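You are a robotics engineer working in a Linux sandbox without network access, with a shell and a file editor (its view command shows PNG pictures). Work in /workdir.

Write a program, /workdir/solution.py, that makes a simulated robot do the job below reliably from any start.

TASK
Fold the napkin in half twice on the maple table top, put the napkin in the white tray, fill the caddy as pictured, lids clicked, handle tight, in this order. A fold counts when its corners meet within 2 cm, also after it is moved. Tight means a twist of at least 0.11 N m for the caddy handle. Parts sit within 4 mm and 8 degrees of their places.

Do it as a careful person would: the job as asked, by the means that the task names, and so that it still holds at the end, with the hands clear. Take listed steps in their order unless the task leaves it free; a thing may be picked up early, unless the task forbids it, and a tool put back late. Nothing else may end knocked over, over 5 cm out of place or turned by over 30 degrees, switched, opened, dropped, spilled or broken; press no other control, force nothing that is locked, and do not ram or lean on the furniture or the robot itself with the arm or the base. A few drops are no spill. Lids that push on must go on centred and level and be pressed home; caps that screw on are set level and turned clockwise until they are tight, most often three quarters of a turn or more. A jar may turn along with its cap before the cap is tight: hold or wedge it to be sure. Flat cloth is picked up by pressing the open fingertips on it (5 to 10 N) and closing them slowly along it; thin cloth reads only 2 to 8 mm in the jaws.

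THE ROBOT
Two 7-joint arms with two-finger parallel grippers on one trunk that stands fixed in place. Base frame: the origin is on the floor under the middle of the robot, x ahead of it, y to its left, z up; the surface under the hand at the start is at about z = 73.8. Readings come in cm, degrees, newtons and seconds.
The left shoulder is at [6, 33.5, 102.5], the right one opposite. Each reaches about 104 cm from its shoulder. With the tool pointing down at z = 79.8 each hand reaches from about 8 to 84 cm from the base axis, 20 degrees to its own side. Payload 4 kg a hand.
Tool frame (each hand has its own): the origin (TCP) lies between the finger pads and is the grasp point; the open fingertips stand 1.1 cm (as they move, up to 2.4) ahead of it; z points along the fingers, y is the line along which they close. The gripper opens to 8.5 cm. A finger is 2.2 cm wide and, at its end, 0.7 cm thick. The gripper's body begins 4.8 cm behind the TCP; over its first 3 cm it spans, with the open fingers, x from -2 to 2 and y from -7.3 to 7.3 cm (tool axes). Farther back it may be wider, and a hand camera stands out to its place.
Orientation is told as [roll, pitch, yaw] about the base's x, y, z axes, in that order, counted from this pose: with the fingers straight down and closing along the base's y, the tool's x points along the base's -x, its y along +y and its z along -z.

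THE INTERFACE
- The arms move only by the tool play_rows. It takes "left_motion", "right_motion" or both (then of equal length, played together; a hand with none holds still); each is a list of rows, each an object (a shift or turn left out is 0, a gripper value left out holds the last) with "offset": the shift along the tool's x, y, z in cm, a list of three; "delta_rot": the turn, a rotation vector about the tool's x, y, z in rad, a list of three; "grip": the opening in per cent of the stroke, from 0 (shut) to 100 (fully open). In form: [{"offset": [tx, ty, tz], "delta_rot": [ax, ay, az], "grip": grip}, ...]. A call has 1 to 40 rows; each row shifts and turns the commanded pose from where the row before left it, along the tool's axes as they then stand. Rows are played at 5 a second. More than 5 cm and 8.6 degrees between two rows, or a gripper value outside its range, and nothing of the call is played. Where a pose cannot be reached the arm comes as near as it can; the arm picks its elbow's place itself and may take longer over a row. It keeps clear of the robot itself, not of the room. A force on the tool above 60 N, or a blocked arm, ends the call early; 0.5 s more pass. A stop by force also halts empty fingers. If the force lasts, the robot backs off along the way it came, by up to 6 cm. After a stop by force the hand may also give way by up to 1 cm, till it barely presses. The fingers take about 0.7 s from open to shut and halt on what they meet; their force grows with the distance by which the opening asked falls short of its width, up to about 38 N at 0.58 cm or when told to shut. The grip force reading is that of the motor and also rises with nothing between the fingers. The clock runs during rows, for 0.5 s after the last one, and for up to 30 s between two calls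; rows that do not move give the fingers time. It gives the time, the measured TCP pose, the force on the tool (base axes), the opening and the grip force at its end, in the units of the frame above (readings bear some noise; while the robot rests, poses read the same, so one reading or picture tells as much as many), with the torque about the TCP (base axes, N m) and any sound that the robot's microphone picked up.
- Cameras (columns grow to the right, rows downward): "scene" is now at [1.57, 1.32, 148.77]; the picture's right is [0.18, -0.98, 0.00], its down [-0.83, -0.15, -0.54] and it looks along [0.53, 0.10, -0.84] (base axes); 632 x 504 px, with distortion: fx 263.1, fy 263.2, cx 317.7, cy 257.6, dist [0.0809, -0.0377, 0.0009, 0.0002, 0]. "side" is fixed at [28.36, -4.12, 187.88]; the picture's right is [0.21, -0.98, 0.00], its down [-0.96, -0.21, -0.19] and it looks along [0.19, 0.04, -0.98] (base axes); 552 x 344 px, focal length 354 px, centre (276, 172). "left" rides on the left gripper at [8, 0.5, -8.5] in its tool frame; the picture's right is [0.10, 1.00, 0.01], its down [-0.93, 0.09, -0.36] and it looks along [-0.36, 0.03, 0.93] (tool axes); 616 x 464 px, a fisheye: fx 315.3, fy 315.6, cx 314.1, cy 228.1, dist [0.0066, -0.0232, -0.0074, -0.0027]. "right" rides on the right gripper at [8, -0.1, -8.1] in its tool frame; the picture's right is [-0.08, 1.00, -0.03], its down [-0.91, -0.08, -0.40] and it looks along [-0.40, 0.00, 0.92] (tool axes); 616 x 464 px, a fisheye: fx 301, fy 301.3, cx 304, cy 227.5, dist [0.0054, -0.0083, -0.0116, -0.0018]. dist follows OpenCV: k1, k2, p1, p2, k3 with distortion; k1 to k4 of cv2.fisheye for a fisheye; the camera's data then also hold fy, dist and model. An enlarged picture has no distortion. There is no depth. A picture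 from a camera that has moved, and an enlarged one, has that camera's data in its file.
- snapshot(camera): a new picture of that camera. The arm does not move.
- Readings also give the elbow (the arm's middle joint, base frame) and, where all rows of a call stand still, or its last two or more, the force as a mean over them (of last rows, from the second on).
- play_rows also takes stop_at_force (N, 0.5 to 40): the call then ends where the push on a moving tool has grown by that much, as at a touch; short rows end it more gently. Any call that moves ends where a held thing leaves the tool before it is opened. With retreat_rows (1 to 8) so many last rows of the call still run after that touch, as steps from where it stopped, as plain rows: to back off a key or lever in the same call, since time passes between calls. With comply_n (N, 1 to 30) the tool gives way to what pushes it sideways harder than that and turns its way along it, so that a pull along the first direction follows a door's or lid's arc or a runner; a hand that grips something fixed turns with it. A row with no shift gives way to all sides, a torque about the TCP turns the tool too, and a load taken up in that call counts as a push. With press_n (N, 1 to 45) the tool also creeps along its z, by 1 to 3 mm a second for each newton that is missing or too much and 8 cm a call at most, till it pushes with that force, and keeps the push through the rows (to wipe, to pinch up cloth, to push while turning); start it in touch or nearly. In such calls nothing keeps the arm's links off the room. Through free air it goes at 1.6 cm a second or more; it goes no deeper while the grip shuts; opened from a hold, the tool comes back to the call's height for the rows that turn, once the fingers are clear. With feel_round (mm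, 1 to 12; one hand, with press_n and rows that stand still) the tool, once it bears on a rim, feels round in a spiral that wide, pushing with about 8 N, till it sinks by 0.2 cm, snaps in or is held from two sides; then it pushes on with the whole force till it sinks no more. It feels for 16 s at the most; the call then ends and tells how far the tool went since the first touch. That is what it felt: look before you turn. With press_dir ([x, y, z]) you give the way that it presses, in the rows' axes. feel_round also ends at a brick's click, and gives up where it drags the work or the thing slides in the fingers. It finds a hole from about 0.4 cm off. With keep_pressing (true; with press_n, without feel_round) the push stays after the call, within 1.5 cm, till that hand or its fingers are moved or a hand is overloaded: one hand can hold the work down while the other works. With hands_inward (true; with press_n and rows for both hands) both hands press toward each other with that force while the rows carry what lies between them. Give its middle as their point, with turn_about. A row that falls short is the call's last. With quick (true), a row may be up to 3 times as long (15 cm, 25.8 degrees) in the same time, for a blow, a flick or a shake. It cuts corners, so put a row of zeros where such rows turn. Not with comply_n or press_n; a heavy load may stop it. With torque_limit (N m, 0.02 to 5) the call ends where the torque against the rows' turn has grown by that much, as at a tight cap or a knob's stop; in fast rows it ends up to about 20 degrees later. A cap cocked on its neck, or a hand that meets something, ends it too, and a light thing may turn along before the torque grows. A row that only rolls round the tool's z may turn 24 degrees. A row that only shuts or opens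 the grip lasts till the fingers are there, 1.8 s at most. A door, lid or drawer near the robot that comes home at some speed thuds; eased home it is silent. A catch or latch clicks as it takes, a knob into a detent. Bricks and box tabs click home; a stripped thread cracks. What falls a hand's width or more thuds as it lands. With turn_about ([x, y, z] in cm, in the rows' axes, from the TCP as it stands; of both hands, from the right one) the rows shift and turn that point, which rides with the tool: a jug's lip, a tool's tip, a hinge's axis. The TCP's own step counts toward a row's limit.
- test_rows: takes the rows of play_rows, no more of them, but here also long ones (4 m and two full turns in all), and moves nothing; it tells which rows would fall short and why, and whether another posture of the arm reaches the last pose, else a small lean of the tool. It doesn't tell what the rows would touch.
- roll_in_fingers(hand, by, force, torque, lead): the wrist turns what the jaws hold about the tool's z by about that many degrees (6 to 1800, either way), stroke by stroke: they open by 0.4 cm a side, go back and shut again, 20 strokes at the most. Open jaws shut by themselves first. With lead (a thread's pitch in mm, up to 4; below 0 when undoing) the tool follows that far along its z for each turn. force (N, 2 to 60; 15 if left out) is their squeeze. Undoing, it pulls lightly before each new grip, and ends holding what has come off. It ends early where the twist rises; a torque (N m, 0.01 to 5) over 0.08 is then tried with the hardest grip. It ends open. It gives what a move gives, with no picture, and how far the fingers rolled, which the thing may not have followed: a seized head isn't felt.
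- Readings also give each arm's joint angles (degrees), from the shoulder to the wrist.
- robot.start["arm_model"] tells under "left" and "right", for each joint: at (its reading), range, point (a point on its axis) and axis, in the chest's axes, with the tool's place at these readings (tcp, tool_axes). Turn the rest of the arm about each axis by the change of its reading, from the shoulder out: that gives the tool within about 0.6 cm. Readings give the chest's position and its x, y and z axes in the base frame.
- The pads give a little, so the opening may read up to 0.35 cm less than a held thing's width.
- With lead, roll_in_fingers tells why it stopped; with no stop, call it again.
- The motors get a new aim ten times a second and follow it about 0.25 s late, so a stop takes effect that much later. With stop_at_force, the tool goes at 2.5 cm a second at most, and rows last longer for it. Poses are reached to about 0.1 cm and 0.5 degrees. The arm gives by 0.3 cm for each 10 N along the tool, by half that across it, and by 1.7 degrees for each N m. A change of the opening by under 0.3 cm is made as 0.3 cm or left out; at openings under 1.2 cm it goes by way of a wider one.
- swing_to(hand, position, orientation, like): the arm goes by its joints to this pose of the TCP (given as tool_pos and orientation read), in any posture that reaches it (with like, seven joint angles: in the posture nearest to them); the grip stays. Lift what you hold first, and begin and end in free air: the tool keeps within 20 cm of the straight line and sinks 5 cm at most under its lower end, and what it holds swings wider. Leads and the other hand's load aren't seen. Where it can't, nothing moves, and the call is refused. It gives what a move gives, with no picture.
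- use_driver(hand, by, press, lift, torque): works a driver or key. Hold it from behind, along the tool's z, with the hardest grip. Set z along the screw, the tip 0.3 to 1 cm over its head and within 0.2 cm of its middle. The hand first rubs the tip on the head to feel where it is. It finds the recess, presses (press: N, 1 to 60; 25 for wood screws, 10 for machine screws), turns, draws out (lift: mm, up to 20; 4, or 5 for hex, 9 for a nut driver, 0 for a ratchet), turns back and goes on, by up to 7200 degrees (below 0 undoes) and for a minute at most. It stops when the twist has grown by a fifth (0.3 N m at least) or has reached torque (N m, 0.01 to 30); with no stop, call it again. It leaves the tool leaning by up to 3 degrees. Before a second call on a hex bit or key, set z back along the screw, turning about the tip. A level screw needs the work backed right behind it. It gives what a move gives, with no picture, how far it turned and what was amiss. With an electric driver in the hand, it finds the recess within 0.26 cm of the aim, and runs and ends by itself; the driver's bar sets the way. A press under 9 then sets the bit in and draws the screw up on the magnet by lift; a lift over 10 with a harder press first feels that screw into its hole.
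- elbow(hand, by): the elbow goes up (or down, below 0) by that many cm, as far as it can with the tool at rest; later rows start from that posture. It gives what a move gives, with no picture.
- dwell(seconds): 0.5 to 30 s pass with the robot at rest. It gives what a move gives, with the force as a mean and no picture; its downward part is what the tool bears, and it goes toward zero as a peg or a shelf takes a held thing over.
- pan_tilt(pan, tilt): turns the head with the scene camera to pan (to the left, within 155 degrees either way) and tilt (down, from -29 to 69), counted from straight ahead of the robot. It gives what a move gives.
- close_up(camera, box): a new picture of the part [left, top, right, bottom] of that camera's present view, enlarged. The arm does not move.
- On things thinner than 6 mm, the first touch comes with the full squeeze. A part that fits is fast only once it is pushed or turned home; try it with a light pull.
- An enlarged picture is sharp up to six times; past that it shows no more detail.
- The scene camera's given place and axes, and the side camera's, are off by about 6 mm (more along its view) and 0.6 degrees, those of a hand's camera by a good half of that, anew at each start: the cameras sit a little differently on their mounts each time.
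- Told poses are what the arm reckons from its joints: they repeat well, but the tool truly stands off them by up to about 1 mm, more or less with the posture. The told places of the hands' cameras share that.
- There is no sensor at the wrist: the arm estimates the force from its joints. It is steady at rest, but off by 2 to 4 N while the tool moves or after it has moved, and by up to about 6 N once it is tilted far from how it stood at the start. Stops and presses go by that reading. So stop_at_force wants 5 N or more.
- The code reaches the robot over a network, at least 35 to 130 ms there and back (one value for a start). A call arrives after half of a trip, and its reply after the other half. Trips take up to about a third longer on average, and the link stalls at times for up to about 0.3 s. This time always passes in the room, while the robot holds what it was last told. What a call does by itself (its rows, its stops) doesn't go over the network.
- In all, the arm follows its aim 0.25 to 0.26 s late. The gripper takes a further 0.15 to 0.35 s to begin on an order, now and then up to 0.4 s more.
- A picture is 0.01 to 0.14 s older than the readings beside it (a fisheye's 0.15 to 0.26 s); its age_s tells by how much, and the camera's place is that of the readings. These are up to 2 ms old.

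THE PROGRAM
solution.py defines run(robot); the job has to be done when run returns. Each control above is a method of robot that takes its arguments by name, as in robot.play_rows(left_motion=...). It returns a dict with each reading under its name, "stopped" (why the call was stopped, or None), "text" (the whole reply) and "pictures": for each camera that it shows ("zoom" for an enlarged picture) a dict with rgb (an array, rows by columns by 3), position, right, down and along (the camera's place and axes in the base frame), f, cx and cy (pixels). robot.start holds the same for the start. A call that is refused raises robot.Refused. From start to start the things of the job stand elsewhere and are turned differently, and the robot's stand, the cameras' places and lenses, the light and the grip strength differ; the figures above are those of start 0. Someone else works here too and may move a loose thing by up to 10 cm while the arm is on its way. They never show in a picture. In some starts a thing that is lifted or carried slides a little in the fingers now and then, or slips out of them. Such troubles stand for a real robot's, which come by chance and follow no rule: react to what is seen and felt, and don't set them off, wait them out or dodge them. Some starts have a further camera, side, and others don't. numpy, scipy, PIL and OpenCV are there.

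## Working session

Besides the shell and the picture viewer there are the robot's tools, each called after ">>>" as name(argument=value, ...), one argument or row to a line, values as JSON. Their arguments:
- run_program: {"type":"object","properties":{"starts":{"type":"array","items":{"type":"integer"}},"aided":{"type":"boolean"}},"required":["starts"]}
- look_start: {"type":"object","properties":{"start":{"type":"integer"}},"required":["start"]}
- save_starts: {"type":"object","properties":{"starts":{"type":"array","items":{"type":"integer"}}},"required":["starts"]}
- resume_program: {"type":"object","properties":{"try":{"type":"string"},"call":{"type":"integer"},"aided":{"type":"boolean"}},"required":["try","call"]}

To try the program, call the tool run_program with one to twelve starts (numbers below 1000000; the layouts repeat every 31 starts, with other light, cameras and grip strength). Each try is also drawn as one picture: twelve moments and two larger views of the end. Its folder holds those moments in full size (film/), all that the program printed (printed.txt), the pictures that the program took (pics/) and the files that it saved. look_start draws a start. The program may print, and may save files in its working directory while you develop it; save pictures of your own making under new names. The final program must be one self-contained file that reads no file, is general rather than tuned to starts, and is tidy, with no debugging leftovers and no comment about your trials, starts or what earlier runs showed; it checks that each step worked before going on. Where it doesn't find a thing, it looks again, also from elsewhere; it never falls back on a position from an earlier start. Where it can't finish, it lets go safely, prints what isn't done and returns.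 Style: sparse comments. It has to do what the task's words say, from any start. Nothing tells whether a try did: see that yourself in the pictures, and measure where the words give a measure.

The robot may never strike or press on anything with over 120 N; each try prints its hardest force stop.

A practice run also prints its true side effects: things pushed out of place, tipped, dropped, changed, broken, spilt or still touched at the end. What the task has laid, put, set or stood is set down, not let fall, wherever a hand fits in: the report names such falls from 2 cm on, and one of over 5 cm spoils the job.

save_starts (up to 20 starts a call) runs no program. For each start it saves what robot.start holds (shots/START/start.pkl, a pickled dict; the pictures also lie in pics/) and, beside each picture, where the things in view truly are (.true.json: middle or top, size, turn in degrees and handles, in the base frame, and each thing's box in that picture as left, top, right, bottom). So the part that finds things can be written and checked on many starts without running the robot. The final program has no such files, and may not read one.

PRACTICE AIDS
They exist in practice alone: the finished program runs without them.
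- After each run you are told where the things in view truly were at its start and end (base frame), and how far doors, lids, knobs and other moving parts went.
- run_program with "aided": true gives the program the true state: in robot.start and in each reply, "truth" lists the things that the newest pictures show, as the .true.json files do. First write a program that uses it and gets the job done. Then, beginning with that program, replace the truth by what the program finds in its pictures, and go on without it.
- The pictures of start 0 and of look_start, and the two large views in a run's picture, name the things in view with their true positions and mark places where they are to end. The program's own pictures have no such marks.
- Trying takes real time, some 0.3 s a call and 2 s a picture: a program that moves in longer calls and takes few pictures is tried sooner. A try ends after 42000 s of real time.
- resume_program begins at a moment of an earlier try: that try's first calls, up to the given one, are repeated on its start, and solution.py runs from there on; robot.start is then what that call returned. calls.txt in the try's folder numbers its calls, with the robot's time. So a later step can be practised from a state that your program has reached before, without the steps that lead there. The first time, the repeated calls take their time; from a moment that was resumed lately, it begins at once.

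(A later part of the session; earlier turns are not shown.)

```bash
cd /workdir && cat src/b_robot.py src/e_site.py
```

```text
STROKE = 8.5
UPPER_ARM, FOREARM, WRIST = 42.1, 31.5, 30.95
CROUCH, STRETCH = 26., 72.


class Arm:
    """Readings and kinematics of one arm."""

    def __init__(self, bot, name, model):
        self.bot, self.name = bot, name
        self.side = 1 if name == 'left' else -1
        pivots = np.array(model['point']) + bot.state['chest position']
        self.shoulder = at(pivots[0], pivots[1][2])

    def reading(self, key):
        return np.array(self.bot.state[f'{self.name}_{key}'], float)

    pos = property(lambda self: self.reading('tool_pos'))
    joints = property(lambda self: self.reading('joint angles'))
    force = property(lambda self: self.reading('force'))
    gap = property(lambda self: float(self.reading('finger_gap')))
    tip = property(lambda self: self.pos + self.axes[:, 2] * tip_reach(self.gap))
    other = property(lambda self: self.bot.right if self.side > 0 else self.bot.left)

    @property
    def axes(self):
        return Rotation.from_euler('xyz', self.reading('orientation'), degrees=True).as_matrix() @ TOOL_DOWN

    def stretch(self, pos, R):
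        return norm(pos - WRIST * R[:, 2] - self.shoulder)

    def bearing(self, pos, R=TOOL_DOWN):
        return heading(at(pos, 0) - WRIST * R[:, 2] - self.shoulder)

    def roll_of(self, pos, R):
        """The wrist's roll at a pose, roughly; its stops lie near +-175 degrees."""
        return wrap(yaw_and_lean(R)[0] - self.bearing(pos, R) - self.side * 174)

    def strain(self, pos, axes, yaws):
        """How awkward each of many poses is for the arm."""
        wrists = pos - WRIST * axes[..., 2] - self.shoulder
        stretch = np.linalg.norm(wrists, axis=-1)
        bearing = np.arctan2(wrists[..., 1], wrists[..., 0])
        roll = np.abs(wrap(yaws - np.degrees(bearing) - self.side * 174))
        crook = np.arccos(np.clip((stretch ** 2 + FOREARM ** 2 - UPPER_ARM ** 2) / (2 * stretch * FOREARM), -1, 1))
        slope = np.arcsin(wrists[..., 2] / stretch) - crook
        forearm = np.stack([np.cos(slope) * np.cos(bearing), np.cos(slope) * np.sin(bearing), np.sin(slope)], -1)
        bend = np.degrees(np.arccos(np.clip((forearm * axes[..., 2]).sum(-1), -1, 1)))
        return (5 * np.maximum(0, stretch - 70) + 60 * np.maximum(0, stretch - STRETCH)
                + 6 * np.maximum(0, 32 - stretch) + 60 * np.maximum(0, CROUCH - stretch)
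                + 2 * np.maximum(0, roll - 130) + 0.03 * roll + 6 * np.maximum(0, bend - 108))

    def within_reach(self, pos, R):
        """The nearest pose on the same level that the arm reaches."""
        wrist = pos - WRIST * R[:, 2] - self.shoulder
        limits = np.sqrt(np.maximum(0, np.square([CROUCH, STRETCH]) - wrist[2] ** 2))
        return pos + at(unit(wrist[:2]) * np.clip(norm(wrist[:2]), *limits) - wrist[:2], 0)

    def detour(self, pos, R, start, speed):
        """A path that bends round the shoulder where the wrist would come too near to it."""
        poses = [start]
        for point, axes in self.path(pos, R, start, speed):
            poses += self.path(self.within_reach(point, axes), axes, poses[-1], 4.9)
        return poses[1:]

    def path(self, pos, R=None, start=None, speed=4.5, rows=None):
        """Poses on a straight line, the wrist rolling the way round that its stops allow."""
        p0, R0 = start or (self.pos, self.axes)
        pos, R = np.asarray(pos, float), R0 if R is None else R
        (yaw0, lean0), (yaw1, lean1) = yaw_and_lean(R0), yaw_and_lean(R)
        roll0 = self.roll_of(p0, R0)
        if angle_between(R0, self.axes) < 20:
            roll0 += 360 * round((-self.side * self.joints[6] - roll0) / 360)
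        swung = wrap(self.bearing(pos, R) - self.bearing(p0, R0))
        sweep = wrap(yaw1 - yaw0)
        roll1 = roll0 + sweep - swung
        if abs(roll1) > 180 and abs(sweep) > 2:
            sweep -= 360 * np.sign(roll1)
        swing = norm(lean1 - lean0)
        least = int(np.ceil(max(1, norm(pos - p0) / speed, np.hypot(abs(sweep) + 0.4 * swing, swing) / 8)))
        n = max(least, rows or 0)
        return [(p0 + (pos - p0) * s, tool(yaw0 + sweep * s, lean0 + (lean1 - lean0) * s))
                for s in np.arange(1, n + 1) / n]

    def rows(self, poses, gaps=None):
        p0, R0 = self.pos, self.axes
        rows = []
        for i, (p, R) in enumerate(poses):
            rows.append({'offset': (R0.T @ (p - p0)).tolist(), 'delta_rot': rotvec(R0.T @ R).tolist()})
            if gaps is not None:
                rows[-1]['grip'] = float(np.clip(100 * np.broadcast_to(gaps, len(poses))[i] / STROKE, 0, 100))
            p0, R0 = p, R
        return rows

    def play(self, rows, **options):
        return self.bot.play({self: rows}, **options)

    def move(self, pos, R=None, gap=None, speed=4.5, settle=0, **options):
        poses = self.path(pos, R, speed=speed)
        return self.play(self.rows(poses + poses[-1:] * settle, gap), **options)

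    def shift(self, by, **options):
        return self.move(self.pos + by, **options)

    def grip(self, gap):
        return self.play([{'grip': float(np.clip(100 * gap / STROKE, 0, 100))}])

    def raise_elbow(self):
        if abs(self.joints[2]) > 12:
            with contextlib.suppress(Trouble):
                self.bot.call('elbow', hand=self.name, by=25)

    def swing(self, pos, R):
        """Go to a pose by the joints, into the posture with the elbow up."""
        angles = Rotation.from_matrix(R @ TOOL_DOWN).as_euler('xyz', degrees=True)
        posture = [-self.side * self.bearing(pos, R), 30, 0, 70, 0, 80, -self.side * self.roll_of(pos, R)]
        self.bot.call('swing_to', hand=self.name, position=pos.tolist(), orientation=angles.tolist(), like=posture)


class Bot:
    """The robot's controls with its latest readings."""

    def __init__(self, robot):
        self.robot = robot
        self.state = dict(robot.start)
        self.left, self.right = self.arms = [Arm(self, n, robot.start['arm_model'][n]) for n in ('left', 'right')]
        self.views = {name: View(p) for name, p in robot.start['pictures'].items()}
        self.mounts = {a.name: (a.axes.T @ (self.views[a.name].eye - a.pos), self.views[a.name].axes @ a.axes)
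                       for a in self.arms}
        self.errors = {camera: np.zeros(6) for camera in self.views}
        self.whites = {camera: 0j for camera in self.views}
        self.wood = 0j
        self.clicks = 0

    def call(self, control, **arguments):
        try:
            reply = getattr(self.robot, control)(**arguments)
        except self.robot.Refused as refusal:
            raise Trouble(f'the robot refused a move: {refusal}') from refusal
        self.state.update(reply)
        self.clicks += bool(re.search(r'heard.*(snap|click)', reply.get('text') or ''))
        return reply

    def play(self, motions, **options):
        """Play rows of one or both arms; gives why they were stopped, or None."""
        count = max(len(rows) for rows in motions.values())
        for first in range(0, count, 40):
            parts = {f'{arm.name}_motion': (rows + [{}] * (count - len(rows)))[first:first + 40]
                     for arm, rows in motions.items()}
            stopped = self.call('play_rows', **parts, **options)['stopped']
            if stopped:
                return stopped
        return None

    def move_both(self, goals, speed=4.5, gap=None, **options):
        n = max(len(arm.path(*goal, speed=speed)) for arm, goal in goals.items())
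        return self.play({arm: arm.rows(arm.path(*goal, rows=n), gap) for arm, goal in goals.items()}, **options)

    def wait(self, seconds):
        self.call('dwell', seconds=seconds)

    def look(self, camera):
        self.views[camera] = View(self.call('snapshot', camera=camera)['pictures'][camera])
        return self.corrected(camera, self.views[camera])

    def corrected(self, camera, view):
        view = view.remounted(self.errors[camera], self.lens(camera).axes)
        view.white, view.wood = self.whites[camera], self.wood
        return view

    def lens(self, camera):
        """The camera's present geometry as told, without taking a picture."""
        view = copy.copy(self.views[camera])
        if camera in self.mounts:
            arm = getattr(self, camera)
            view.eye, view.axes = arm.pos + arm.axes @ self.mounts[camera][0], self.mounts[camera][1] @ arm.axes.T
        return view

    def enlarge(self, camera, middle, share):
        size = self.views[camera].size
        half = size * share / 2
        middle = np.clip(middle, half, size - half)
        box = [int(round(v)) for v in (*(middle - half), *(middle + half))]
        return self.corrected(camera, View(self.call('close_up', camera=camera, box=box)['pictures']['zoom']))

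    def zoom(self, camera, point, radius):
        lens = self.lens(camera)
        offset = np.asarray(point) - lens.eye
        depth = norm(offset) if camera in self.mounts else (offset @ lens.axes[2]) ** 2 / norm(offset)
        share = np.clip(2 * lens.focal[0] * np.arctan(radius / depth) / lens.size[1], 1 / 6, 0.9)
        return self.enlarge(camera, lens.project(point), share)

    def panorama(self):
        whole, share = self.look('scene'), 0.27
        middles = np.array(list(itertools.product((-1.5, -0.5, 0.5, 1.5), (0.5, -0.5)))) * 0.88 * share * whole.size
        return stitch(whole, [self.enlarge('scene', whole.centre + middle, share) for middle in middles])


ROUGH_TABLE_HEIGHT = 74.
STAND_FRONT = 17.
HANDLE, LYING_HANDLE = ('handle', 'wooden'), ('lying handle', 'wooden')
FINDERS = {'shaker': find_shakers, 'lid': find_lids}

Stance = collections.namedtuple('Stance', 'cost pos axes')

# A part's mark is the point on it that the pictures give; tipped is what a quarter turn makes of it.
Kind = collections.namedtuple('Kind', 'radius height length mark tipped')
KINDS = {'shaker': Kind(SHAKER_RADIUS, SHAKER_HEIGHT, 0, SHAKER_HEIGHT, None),
         'lid': Kind(LID_RADIUS, LID_HEIGHT, 0, LID_HEIGHT, None),
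         'handle': Kind(HANDLE_RADIUS, HANDLE_LENGTH, 0, HANDLE_LENGTH, None),
         'lying shaker': Kind(SHAKER_RADIUS, 2 * SHAKER_RADIUS, SHAKER_HEIGHT, SHAKER_RADIUS, 'shaker'),
         'lying lid': Kind(LID_RADIUS, 2 * LID_RADIUS, LID_HEIGHT, LID_RADIUS, 'lid'),
         'lying handle': Kind(HANDLE_RADIUS, 2 * HANDLE_RADIUS, HANDLE_LENGTH, HANDLE_RADIUS, 'handle'),
         'upturned lid': Kind(LID_RADIUS, LID_HEIGHT, 0, LID_HEIGHT, 'lying lid')}


def hand_balls(gap):
    """The hand as balls in the tool frame: x, y, z and radius."""
    reach, pad = tip_reach(gap), gap / 2
    finger = [(x, pad + 0.4 + 0.1 * z, reach - z, 0.45) for x in (-0.7, 0.7) for z in (0.45, 1.3, 2.2)]
    finger += [(0, pad + 0.8, reach - 3.4, 1.1), (0, pad + 1.5, reach - 5.2, 1.6), (0, 3.2 + pad / 2, -6.3, 2.)]
    half = np.array(finger + [(0, 1.6, -6.6, 2.)])
    body = [(0, 0, -12, 4.3), (0, 0, -18, 4.8), (0, 0, -24, 4.8), (0, 0, -30, 5.5), (-4.8, 0, -12.5, 2.2)]
    camera = [(8.6, 0, -9.7, 2.2), (6, 0, -12, 1.5), (5.5, 0, -18, 4.2), (5.8, 2.9, -16.3, 2.3), (5.8, -2.9, -16.3, 2.3)]
    return np.vstack([half, half * [1, -1, 1, 1], body, camera])


def part_posts(name, part):
    kind = KINDS[name[0]]
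    end = max(0, kind.length / 2 - 1.2)
    return [(*(part.xy + s * way(part.yaw)), kind.radius + 0.3 * bool(s), part.foot + kind.height) for s in {-end, 0, end}]


def tilted(yaws, tilts):
    """All these yaws with all these leans about the line along which the fingers close."""
    yaws, tilts = (np.ravel(v).astype(float) for v in np.meshgrid(yaws, tilts))
    return yaws, (way(yaws) * tilts).T


class Site:
    """What stands where on the table, and how the hands get about between it."""

    def __init__(self, bot):
        self.bot = bot
        self.ahead = bot.state['head pan, tilt'][0]
        self.table = self.caddy = self.tray = self.cloth = self.scene = self.arm = self.stood_at = None
        self.heap, self.refuted = [], []
        self.parts = {}
        self.fitted = {}

    def level(self, height):
        return self.table.z + height

    def well(self, colour):
        return self.caddy.xy + spun(WELLS[colour], self.caddy.yaw)

    def in_tray(self, xy, margin):
        return np.abs((xy - self.tray.xy) @ way(self.tray.yaw + np.array([0, 90]))).max(-1) < TRAY_HALF + margin

    def posts(self, skip=()):
        """Everything on the table as upright cylinders: x, y, radius and height."""
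        posts = [post for name, part in self.parts.items() if name not in skip for post in part_posts(name, part)]
        posts += [(*(self.caddy.xy if name == HANDLE else self.well(name[1])), KINDS[name[0]].radius, top)
                  for name, top in self.fitted.items() if name not in skip]
        if 'caddy' not in skip:
            posts += [(*(self.caddy.xy + spun(offset, self.caddy.yaw)), 1.7, CADDY_HEIGHT)
                      for offset in itertools.product(np.linspace(-5.1, 5.1, 5), repeat=2)]
        if 'tray' not in skip:
            rim = Outline.square(TRAY_HALF - 0.6, 0.3, 14).placed(self.tray.xy, self.tray.yaw)
            posts += [(p.real, p.imag, 0.8, TRAY_HEIGHT) for p in rim.points]
        if 'napkin' not in skip:
            posts += self.heap
        return np.reshape(posts, (-1, 4))

    def room(self, centres, radii, skip=()):
        """The distance from each ball to the nearest thing on the table."""
        heights = centres[..., 2] - self.table.z
        room = np.full(heights.shape, 30.)
        posts = self.posts(skip)
        flat = centres.reshape(-1, 3)[:, :2]
        posts = posts[np.all((posts[:, :2] > flat.min(0) - 10) & (posts[:, :2] < flat.max(0) + 10), axis=1)]
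        for x, y, radius, top in posts:
            aside, above = np.hypot(centres[..., 0] - x, centres[..., 1] - y) - radius, heights - top
            room = np.minimum(room, np.hypot(np.maximum(aside, 0), np.maximum(above, 0))
                              + np.minimum(np.maximum(aside, above), 0))
        for foot, yaw in self.table.boards:
            behind, across = ((centres[..., :2] - foot) @ way(yaw + a) for a in (0, 90))
            beyond = np.array([(BOARD_SLOPE * heights - behind - 0.5) * 0.89, behind - BOARD_FOOT,
                               np.abs(across) - BOARD_HALF - 0.5, heights - BOARD_HEIGHT])
            room = np.minimum(room, np.linalg.norm(np.maximum(beyond, 0), axis=0) + np.minimum(beyond.max(0), 0))
        return room - radii

    def room_at(self, xy, skip=()):
        return self.room(np.insert(np.asarray(xy, float), 2, self.table.z, axis=-1), 0., skip)

    def clearance(self, pos, axes, gap, skip=(), load=()):
        """The room that the hand and its load have at each of many poses."""
        balls = np.vstack([hand_balls(gap), *load])
        centres = pos[:, None] + np.einsum('nij,mj->nmi', axes, balls[:, :3])
        in_channel = np.clip(np.minimum(-self.table.local(centres)[..., 0], centres[..., 0] - STAND_FRONT), 0, None)
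        over_table = np.hypot(np.maximum(centres[..., 2] - self.table.z, 0), in_channel) - balls[:, 3]
        over_table = np.where(balls[:, 2] < -4, over_table, 30)
        return np.minimum(self.room(centres, balls[:, 3], skip), over_table).min(1)

    def stances(self, arm, point, depth, yaws, leans, gap, skip=(), best_lean=0.):
        """Poses that have the point this deep along the fingers, each with a cost for strain and lack of room."""
        axes = tool(yaws, leans)
        pos = point - axes[..., 2] * depth
        room = self.clearance(pos, axes, gap, skip)
        cost = (arm.strain(pos, axes, yaws) + 0.6 * np.linalg.norm(leans - best_lean, axis=1)
                + 80 * np.maximum(0, 0.5 - room) + 5 * np.maximum(0, 2 - room))
        return [Stance(*stance) for stance in zip(cost, pos, axes)]

    def stance(self, *arguments, **options):
        return min(self.stances(*arguments, **options), key=lambda stance: stance.cost)

    def route(self, arm, pos, R, gap=None, skip=(), load=()):
        """Poses that lead up, across and down to a pose; a longer way would also clear a shaker that has been moved."""
        widest, lowest = max(arm.gap, gap or 0), min(arm.pos[2], pos[2])
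        if norm((pos - arm.pos)[:2]) > 6:
            balls = np.vstack([hand_balls(widest), *load])
            lowest = max(lowest, *(self.level(SHAKER_HEIGHT + 0.7) + (balls[:, 3] - balls[:, :3] @ axes[2]).max() for axes in (arm.axes, R)))
        for z in lowest + np.arange(0, 42, 1.5):
            first = arm.within_reach(at(arm.pos, max(z, arm.pos[2])), arm.axes)
            last = arm.within_reach(at(pos, max(z, pos[2])), R)
            across = arm.detour(last, R, (first, arm.axes), 1.5)
            room = self.clearance(*map(np.array, zip(*across)), widest, skip, load)
            if room.min() > 1:
                break
        poses = arm.path(first) if norm(first - arm.pos) > 0.1 else []
        poses += poses[-1:] + arm.detour(last, R, (first, arm.axes), 3.5 if len(load) else 4.5)
        return poses + (poses[-1:] + arm.path(pos, R, start=poses[-1]) if norm(last - pos) > 0.1 else [])

    def travel(self, arm, pos, R, gap=None, skip=(), load=()):
        for _ in range(2):
            poses = self.route(arm, pos, R, gap, skip, load)
            stopped = arm.play(arm.rows(poses + poses[-1:] * 2, gap))
            if stopped and len(load):
                raise Trouble(stopped)
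            if norm(arm.pos - pos) < 0.8 and angle_between(arm.axes, R) < 2.5:
                return
            blocked = norm(arm.force) > 9
            self.unwind(arm, pos, R)
            if blocked:
                break
        raise Trouble(f'the {arm.name} hand does not reach its place')

    def unwind(self, arm, pos, R):
        """Take up a fresh posture high above a pose."""
        arm.move(arm.within_reach(at(arm.pos, max(arm.pos[2], self.level(30))), arm.axes))
        with contextlib.suppress(Trouble):
            arm.swing(arm.within_reach(at(pos, max(pos[2], self.level(34))), R), R)

    def parking(self, arm):
        bearing = arm.side * 38 + self.ahead * (1.5 if arm.side * self.ahead > 0 else 0.5)
        return at(arm.shoulder[:2] + 35 * way(bearing), ROUGH_TABLE_HEIGHT + 33), tool(bearing + 180)

    def park(self, *arms):
        """Take the hands out of the head camera's view."""
        motions = {}
        for arm in arms or self.bot.arms:
            pos, R = self.parking(arm)
            if norm(arm.pos - pos) > 2:
                motions[arm] = arm.rows(self.route(arm, pos, R) if self.tray else arm.path(pos, R))
        if motions:
            self.bot.play(motions)
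        for arm in motions:
            if arm.joints[5] < 0 or arm.joints[1] < -10 or norm(arm.pos - self.parking(arm)[0]) > 5:
                self.unwind(arm, *self.parking(arm))

    def explore(self):
        """Find the table, the caddy and the tray, turning the head where they are not in view."""
        straight = self.ahead
        for pan in (0, -30, 30, -60, 60):
            self.ahead = straight + pan
            self.park()
            self.bot.call('pan_tilt', pan=self.ahead, tilt=53)
            self.scene = view = self.bot.panorama()
            self.bot.whites['scene'] = view.white = white_of(view.rgb)
            self.table = Table(view, ROUGH_TABLE_HEIGHT)
            self.bot.wood = view.wood = self.table.wood
            if self.take_stock():
                self.arm = min(self.bot.arms, key=lambda arm: norm(self.caddy.xy - arm.shoulder[:2]) + 8 * arm.side)
                return
        raise Trouble('the caddy and the tray are not to be seen')

    def survey(self):
        self.park()
        self.scene = self.bot.panorama()
        self.take_stock()

    def take_stock(self):
        view, table = self.scene, self.table
        caddy = find_caddy(view, table.spot(28, 35), 42, self.level(CADDY_HEIGHT), table.in_view) or self.caddy
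        tray = find_tray(view, table.spot(28, 70), 48, self.level(TRAY_HEIGHT), table.in_view) or self.tray
        if not (caddy and tray):
            return False
        self.caddy, self.tray = caddy, tray
        known, self.parts = self.parts, {}
        for name, part in known.items():
            seen = name[0] not in FINDERS and part.score > 0.5 and self.sight(view, name, part.xy, 2., part.foot)
            if seen:
                self.parts[name] = part._replace(xy=seen.xy)
        self.add_sightings(view, table.spot(28, table.local(caddy.xy)[1] + 10), 42)
        self.cloth = Cloth(self, view, table.spot(24, table.local(tray.xy)[1] - 18), 44)
        self.heap = self.cloth.posts()
        return True

    def look_at_tray(self):
        view = self.bot.zoom('scene', at(self.tray.xy, self.table.z), 26)
        self.tray = find_tray(view, self.tray.xy, 28, self.level(TRAY_HEIGHT), self.table.in_view) or self.tray

    def look_at_cloth(self, middle, radius=22):
        self.cloth = Cloth(self, self.bot.zoom('scene', at(middle, self.table.z), radius), middle, radius + 8)
        self.heap = self.cloth.posts()
        if self.cloth.area < 20:
            raise Trouble('the napkin is not to be seen')

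    def sight(self, view, name, middle, radius, foot=0., allowed=None):
        """Where a picture shows this part round about a place, or None."""
        (kind, colour), allowed = name, allowed or within(middle, radius)
        z = self.level(foot + KINDS[kind].mark)
        if name == HANDLE:
            seen = find_upright_handle(view, middle, radius, z)
        elif kind == 'lying shaker':
            seen = find_lying_shaker(view, middle, radius, z, allowed, colour)
        elif KINDS[kind].length:
            seen = find_lying(view, middle, radius, z, allowed, LID_PROFILE if colour in HUES else HANDLE_PROFILE, colour)
        else:
            found = FINDERS[kind.split()[-1]](view, middle, radius + 4, z, allowed)
            seen = next((part for part in found if hue_gap(part.shade, colour) < 40), None)
        return seen and seen._replace(foot=foot)

    def state_of(self, name):
        """The name under which a part is known, whichever way up it is, or None."""
        return next((other for other in (*self.parts, *self.fitted)
                     if other[1] == name[1] and other[0].split()[-1] == name[0].split()[-1]), None)

    def add_sightings(self, view, middle, half):
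        """Note the parts in a picture that are not yet known."""
        for kind, find in FINDERS.items():
            seen = by_colour(find(view, middle, half, self.level(KINDS[kind].mark), self.unclaimed))
            self.parts.update({(kind, colour): part for colour, part in seen.items() if not self.state_of((kind, colour))})
        self.add_fallen(view, HANDLE, middle, half)

    def add_fallen(self, view, name, middle, half):
        """Look for a missing part on its side, also on top of the caddy."""
        if self.state_of(name):
            return
        lying = (f'lying {name[0].split()[-1]}', name[1])
        seen = [(lying, self.sight(view, lying, middle, half, 0., self.off_tray))]
        if name[1] in HUES or self.stood_at is not None:
            seen.append((lying, self.sight(view, lying, self.caddy.xy, CADDY_HALF, CADDY_HEIGHT, self.on_caddy)))
        if name[1] not in HUES and self.stood_at is not None:
            seen.append((HANDLE, self.sight(view, HANDLE, self.stood_at, 12)))
        name, part = max(seen, key=lambda pair: pair[1].score if pair[1] else 0)
        if part:
            self.parts[name] = part

    def unclaimed(self, view, xy, z):
        """Which places on a level are in view and do not show a thing that is known already."""
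        free = self.table.in_view(view, xy, z)
        claims = [(self.caddy.xy, CADDY_HALF, CADDY_HEIGHT), (self.tray.xy, TRAY_HALF, TRAY_HEIGHT)]
        claims += [(part.xy, 1.7, height) for name, part in self.parts.items() if name != LYING_HANDLE
                   for height in np.arange(KINDS[name[0]].height, 0, -1.4)]
        claims += [(self.well(name[1]), 1.7, height) for name, top in self.fitted.items() if name != HANDLE
                   for height in (top, top - 2)]
        for middle, radius, height in claims:
            seen_at = view.eye[:2] + (middle - view.eye[:2]) * (view.eye[2] - z) / (view.eye[2] - self.level(height))
            free &= np.linalg.norm(xy - seen_at, axis=-1) > radius
        return free & (self.table.local(xy)[..., 1] < self.table.local(self.tray.xy)[1] + 5)

    def unrefuted(self, xy):
        return np.all([np.linalg.norm(xy - spot, axis=-1) > 2.5 for spot in self.refuted], axis=0)

    def off_tray(self, view, xy, z):
        """A strip of wood between the tray and the napkin can look like the handle."""
        return self.unclaimed(view, xy, z) & ~self.in_tray(xy, 4.) & self.unrefuted(xy)

    def on_caddy(self, view, xy, z):
        return within(self.caddy.xy, CADDY_HALF + 1)(view, xy, z) & self.unrefuted(xy)

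    def bareness(self, spots, radius):
        """The share of bare wood round each spot."""
        photo = Photo(self.scene, self.caddy.xy, 45, self.table.z, 0.25)
        return photo.read(photo.mean(np.abs(photo.tint - self.table.wood) < 0.16, radius), spots)

    def feel_table(self):
        """Find the table's height by touching a bare spot beside the caddy."""
        arm, table = self.arm, self.table
        spots = Plan(self.caddy.xy, 30, 1.5).xy
        bare = self.bareness(spots, 4.5)
        room = np.minimum(self.room_at(spots), table.local(spots).min(2))
        worth = (60 * bare + 3 * np.minimum(room, 7) - 0.1 * np.linalg.norm(spots - table.spot(16, 36), axis=2)
                 - np.maximum(0, np.abs(np.linalg.norm(spots - arm.shoulder[:2], axis=2) - 50) - 16))
        spot = spots[np.unravel_index(worth.argmax(), worth.shape)]
        _, pos, R = self.stance(arm, at(spot, table.z), tip_reach(0), *tilted(range(0, 360, 15), [0]), 0)
        self.travel(arm, pos + 9 * UP, R, 0)
        arm.move(pos + 4 * UP, R)
        if not arm.move(pos - 4 * UP, R, speed=0.4, stop_at_force=6):
            raise Trouble('the table top was not felt')
        table.z = arm.tip[2]
        arm.shift(5 * UP)

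    def landmarks(self, view):
        """Where a picture shows the rings and the round parts."""
        marks, top = {}, self.level(CADDY_HEIGHT)
        caddy = find_caddy(view, self.caddy.xy, 12, top, within(self.caddy.xy, 3))
        for colour in WELLS if caddy else ():
            xy, _, share = snap(view, RING, caddy.xy + spun(WELLS[colour], caddy.yaw), 0, top, 0.2, turns=False)
            marks['ring', colour] = at(xy, top), share
        for name, part in self.parts.items():
            top = self.level(KINDS[name[0]].mark)
            if name[0] in FINDERS and view.sees(at(part.xy, top), 40):
                for seen in FINDERS[name[0]](view, part.xy, 6, top, within(part.xy, 2.5))[:1]:
                    marks[name] = at(seen.xy, top), seen.score
        return {name: view.project(point) for name, (point, share) in marks.items() if share > 0.7}

    def calibrate(self):
        """Look at the caddy from several sides and find how the cameras truly sit on their mounts."""
        arm, bot = self.arm, self.bot
        crowd = np.mean([self.caddy.xy] + [part.xy for part in self.parts.values()], axis=0)
        shots = [(0, self.scene, self.landmarks(self.scene))]
        for roll, height, share in ((-100, 20, 0.6), (-40, 11, 0.), (20, 22, 1.), (100, 13, 0.2)):
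            point = at(self.caddy.xy + share * (crowd - self.caddy.xy), self.level(height))
            outward = arm.bearing(point)
            yaws, tilts = np.meshgrid(outward + 180 + roll + np.array([-15, 0, 15]), np.arange(0, 31, 5))
            _, pos, R = self.stance(arm, point, 0, yaws.ravel(), np.outer(tilts, way(outward)), STROKE)
            self.travel(arm, pos, R, STROKE)
            view = bot.look(arm.name)
            if len(shots) == 1:
                bot.whites[arm.name] = view.white = self.cast_of(view)
            shots.append((1, view, self.landmarks(view)))
        errors = adjust_mounts(shots, self.caddy, self.parts, self.table.z)
        bot.errors['scene'], bot.errors[arm.name] = errors
        self.scene = self.scene.remounted(errors[0], self.scene.axes)
        self.table = Table(self.scene, self.table.z)
        self.take_stock()

    def cast_of(self, view):
        """A camera's colour cast, from how it shows the bare wood."""
        photo = Photo(self.scene, view.eye, 14, self.table.z, 0.5)
        rgb = view.sample(photo.points(self.table.z))
        shades = tint(rgb[(np.abs(photo.tint - self.table.wood) < 0.1) & (rgb.max(2) < 250) & (rgb.max(2) > 70)])
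        return np.median(shades.real) + 1j * np.median(shades.imag) - self.table.wood if len(shades) else 0j


def adjust_mounts(shots, caddy, parts, table):
    """The mounting errors of the head's and the hand's camera that make all pictures agree."""
    names = [name for name in parts if name[0] in FINDERS]

    def misses(guess):
        places = {('ring', colour): at(guess[12:14] + spun(well, guess[14]), table + CADDY_HEIGHT)
                  for colour, well in WELLS.items()}
        places.update({name: at(xy, table + KINDS[name[0]].mark) for name, xy in zip(names, guess[15:].reshape(-1, 2))})
        result = [guess[:12] / np.repeat([0.7, 0.6, 0.4, 0.35], 3)]
        for camera, view, marks in shots:
            view = view.remounted(guess[6 * camera:6 * camera + 6], view.axes)
            result += [(view.project(places[name]) - pixel) / 0.6 for name, pixel in marks.items()]
        return np.concatenate(result)

    guess = np.concatenate([np.zeros(12), caddy.xy, [caddy.yaw]] + [parts[name].xy for name in names])
    for loss in ('soft_l1', 'cauchy'):
        guess = optimize.least_squares(misses, guess, loss=loss, f_scale=2.5).x
    log('calib', guess[:12], 'rms', np.sqrt(np.mean(misses(guess)[12:] ** 2)) * 0.6, [len(s[2]) for s in shots])  # DEV
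    return guess[:6], guess[6:12]
```

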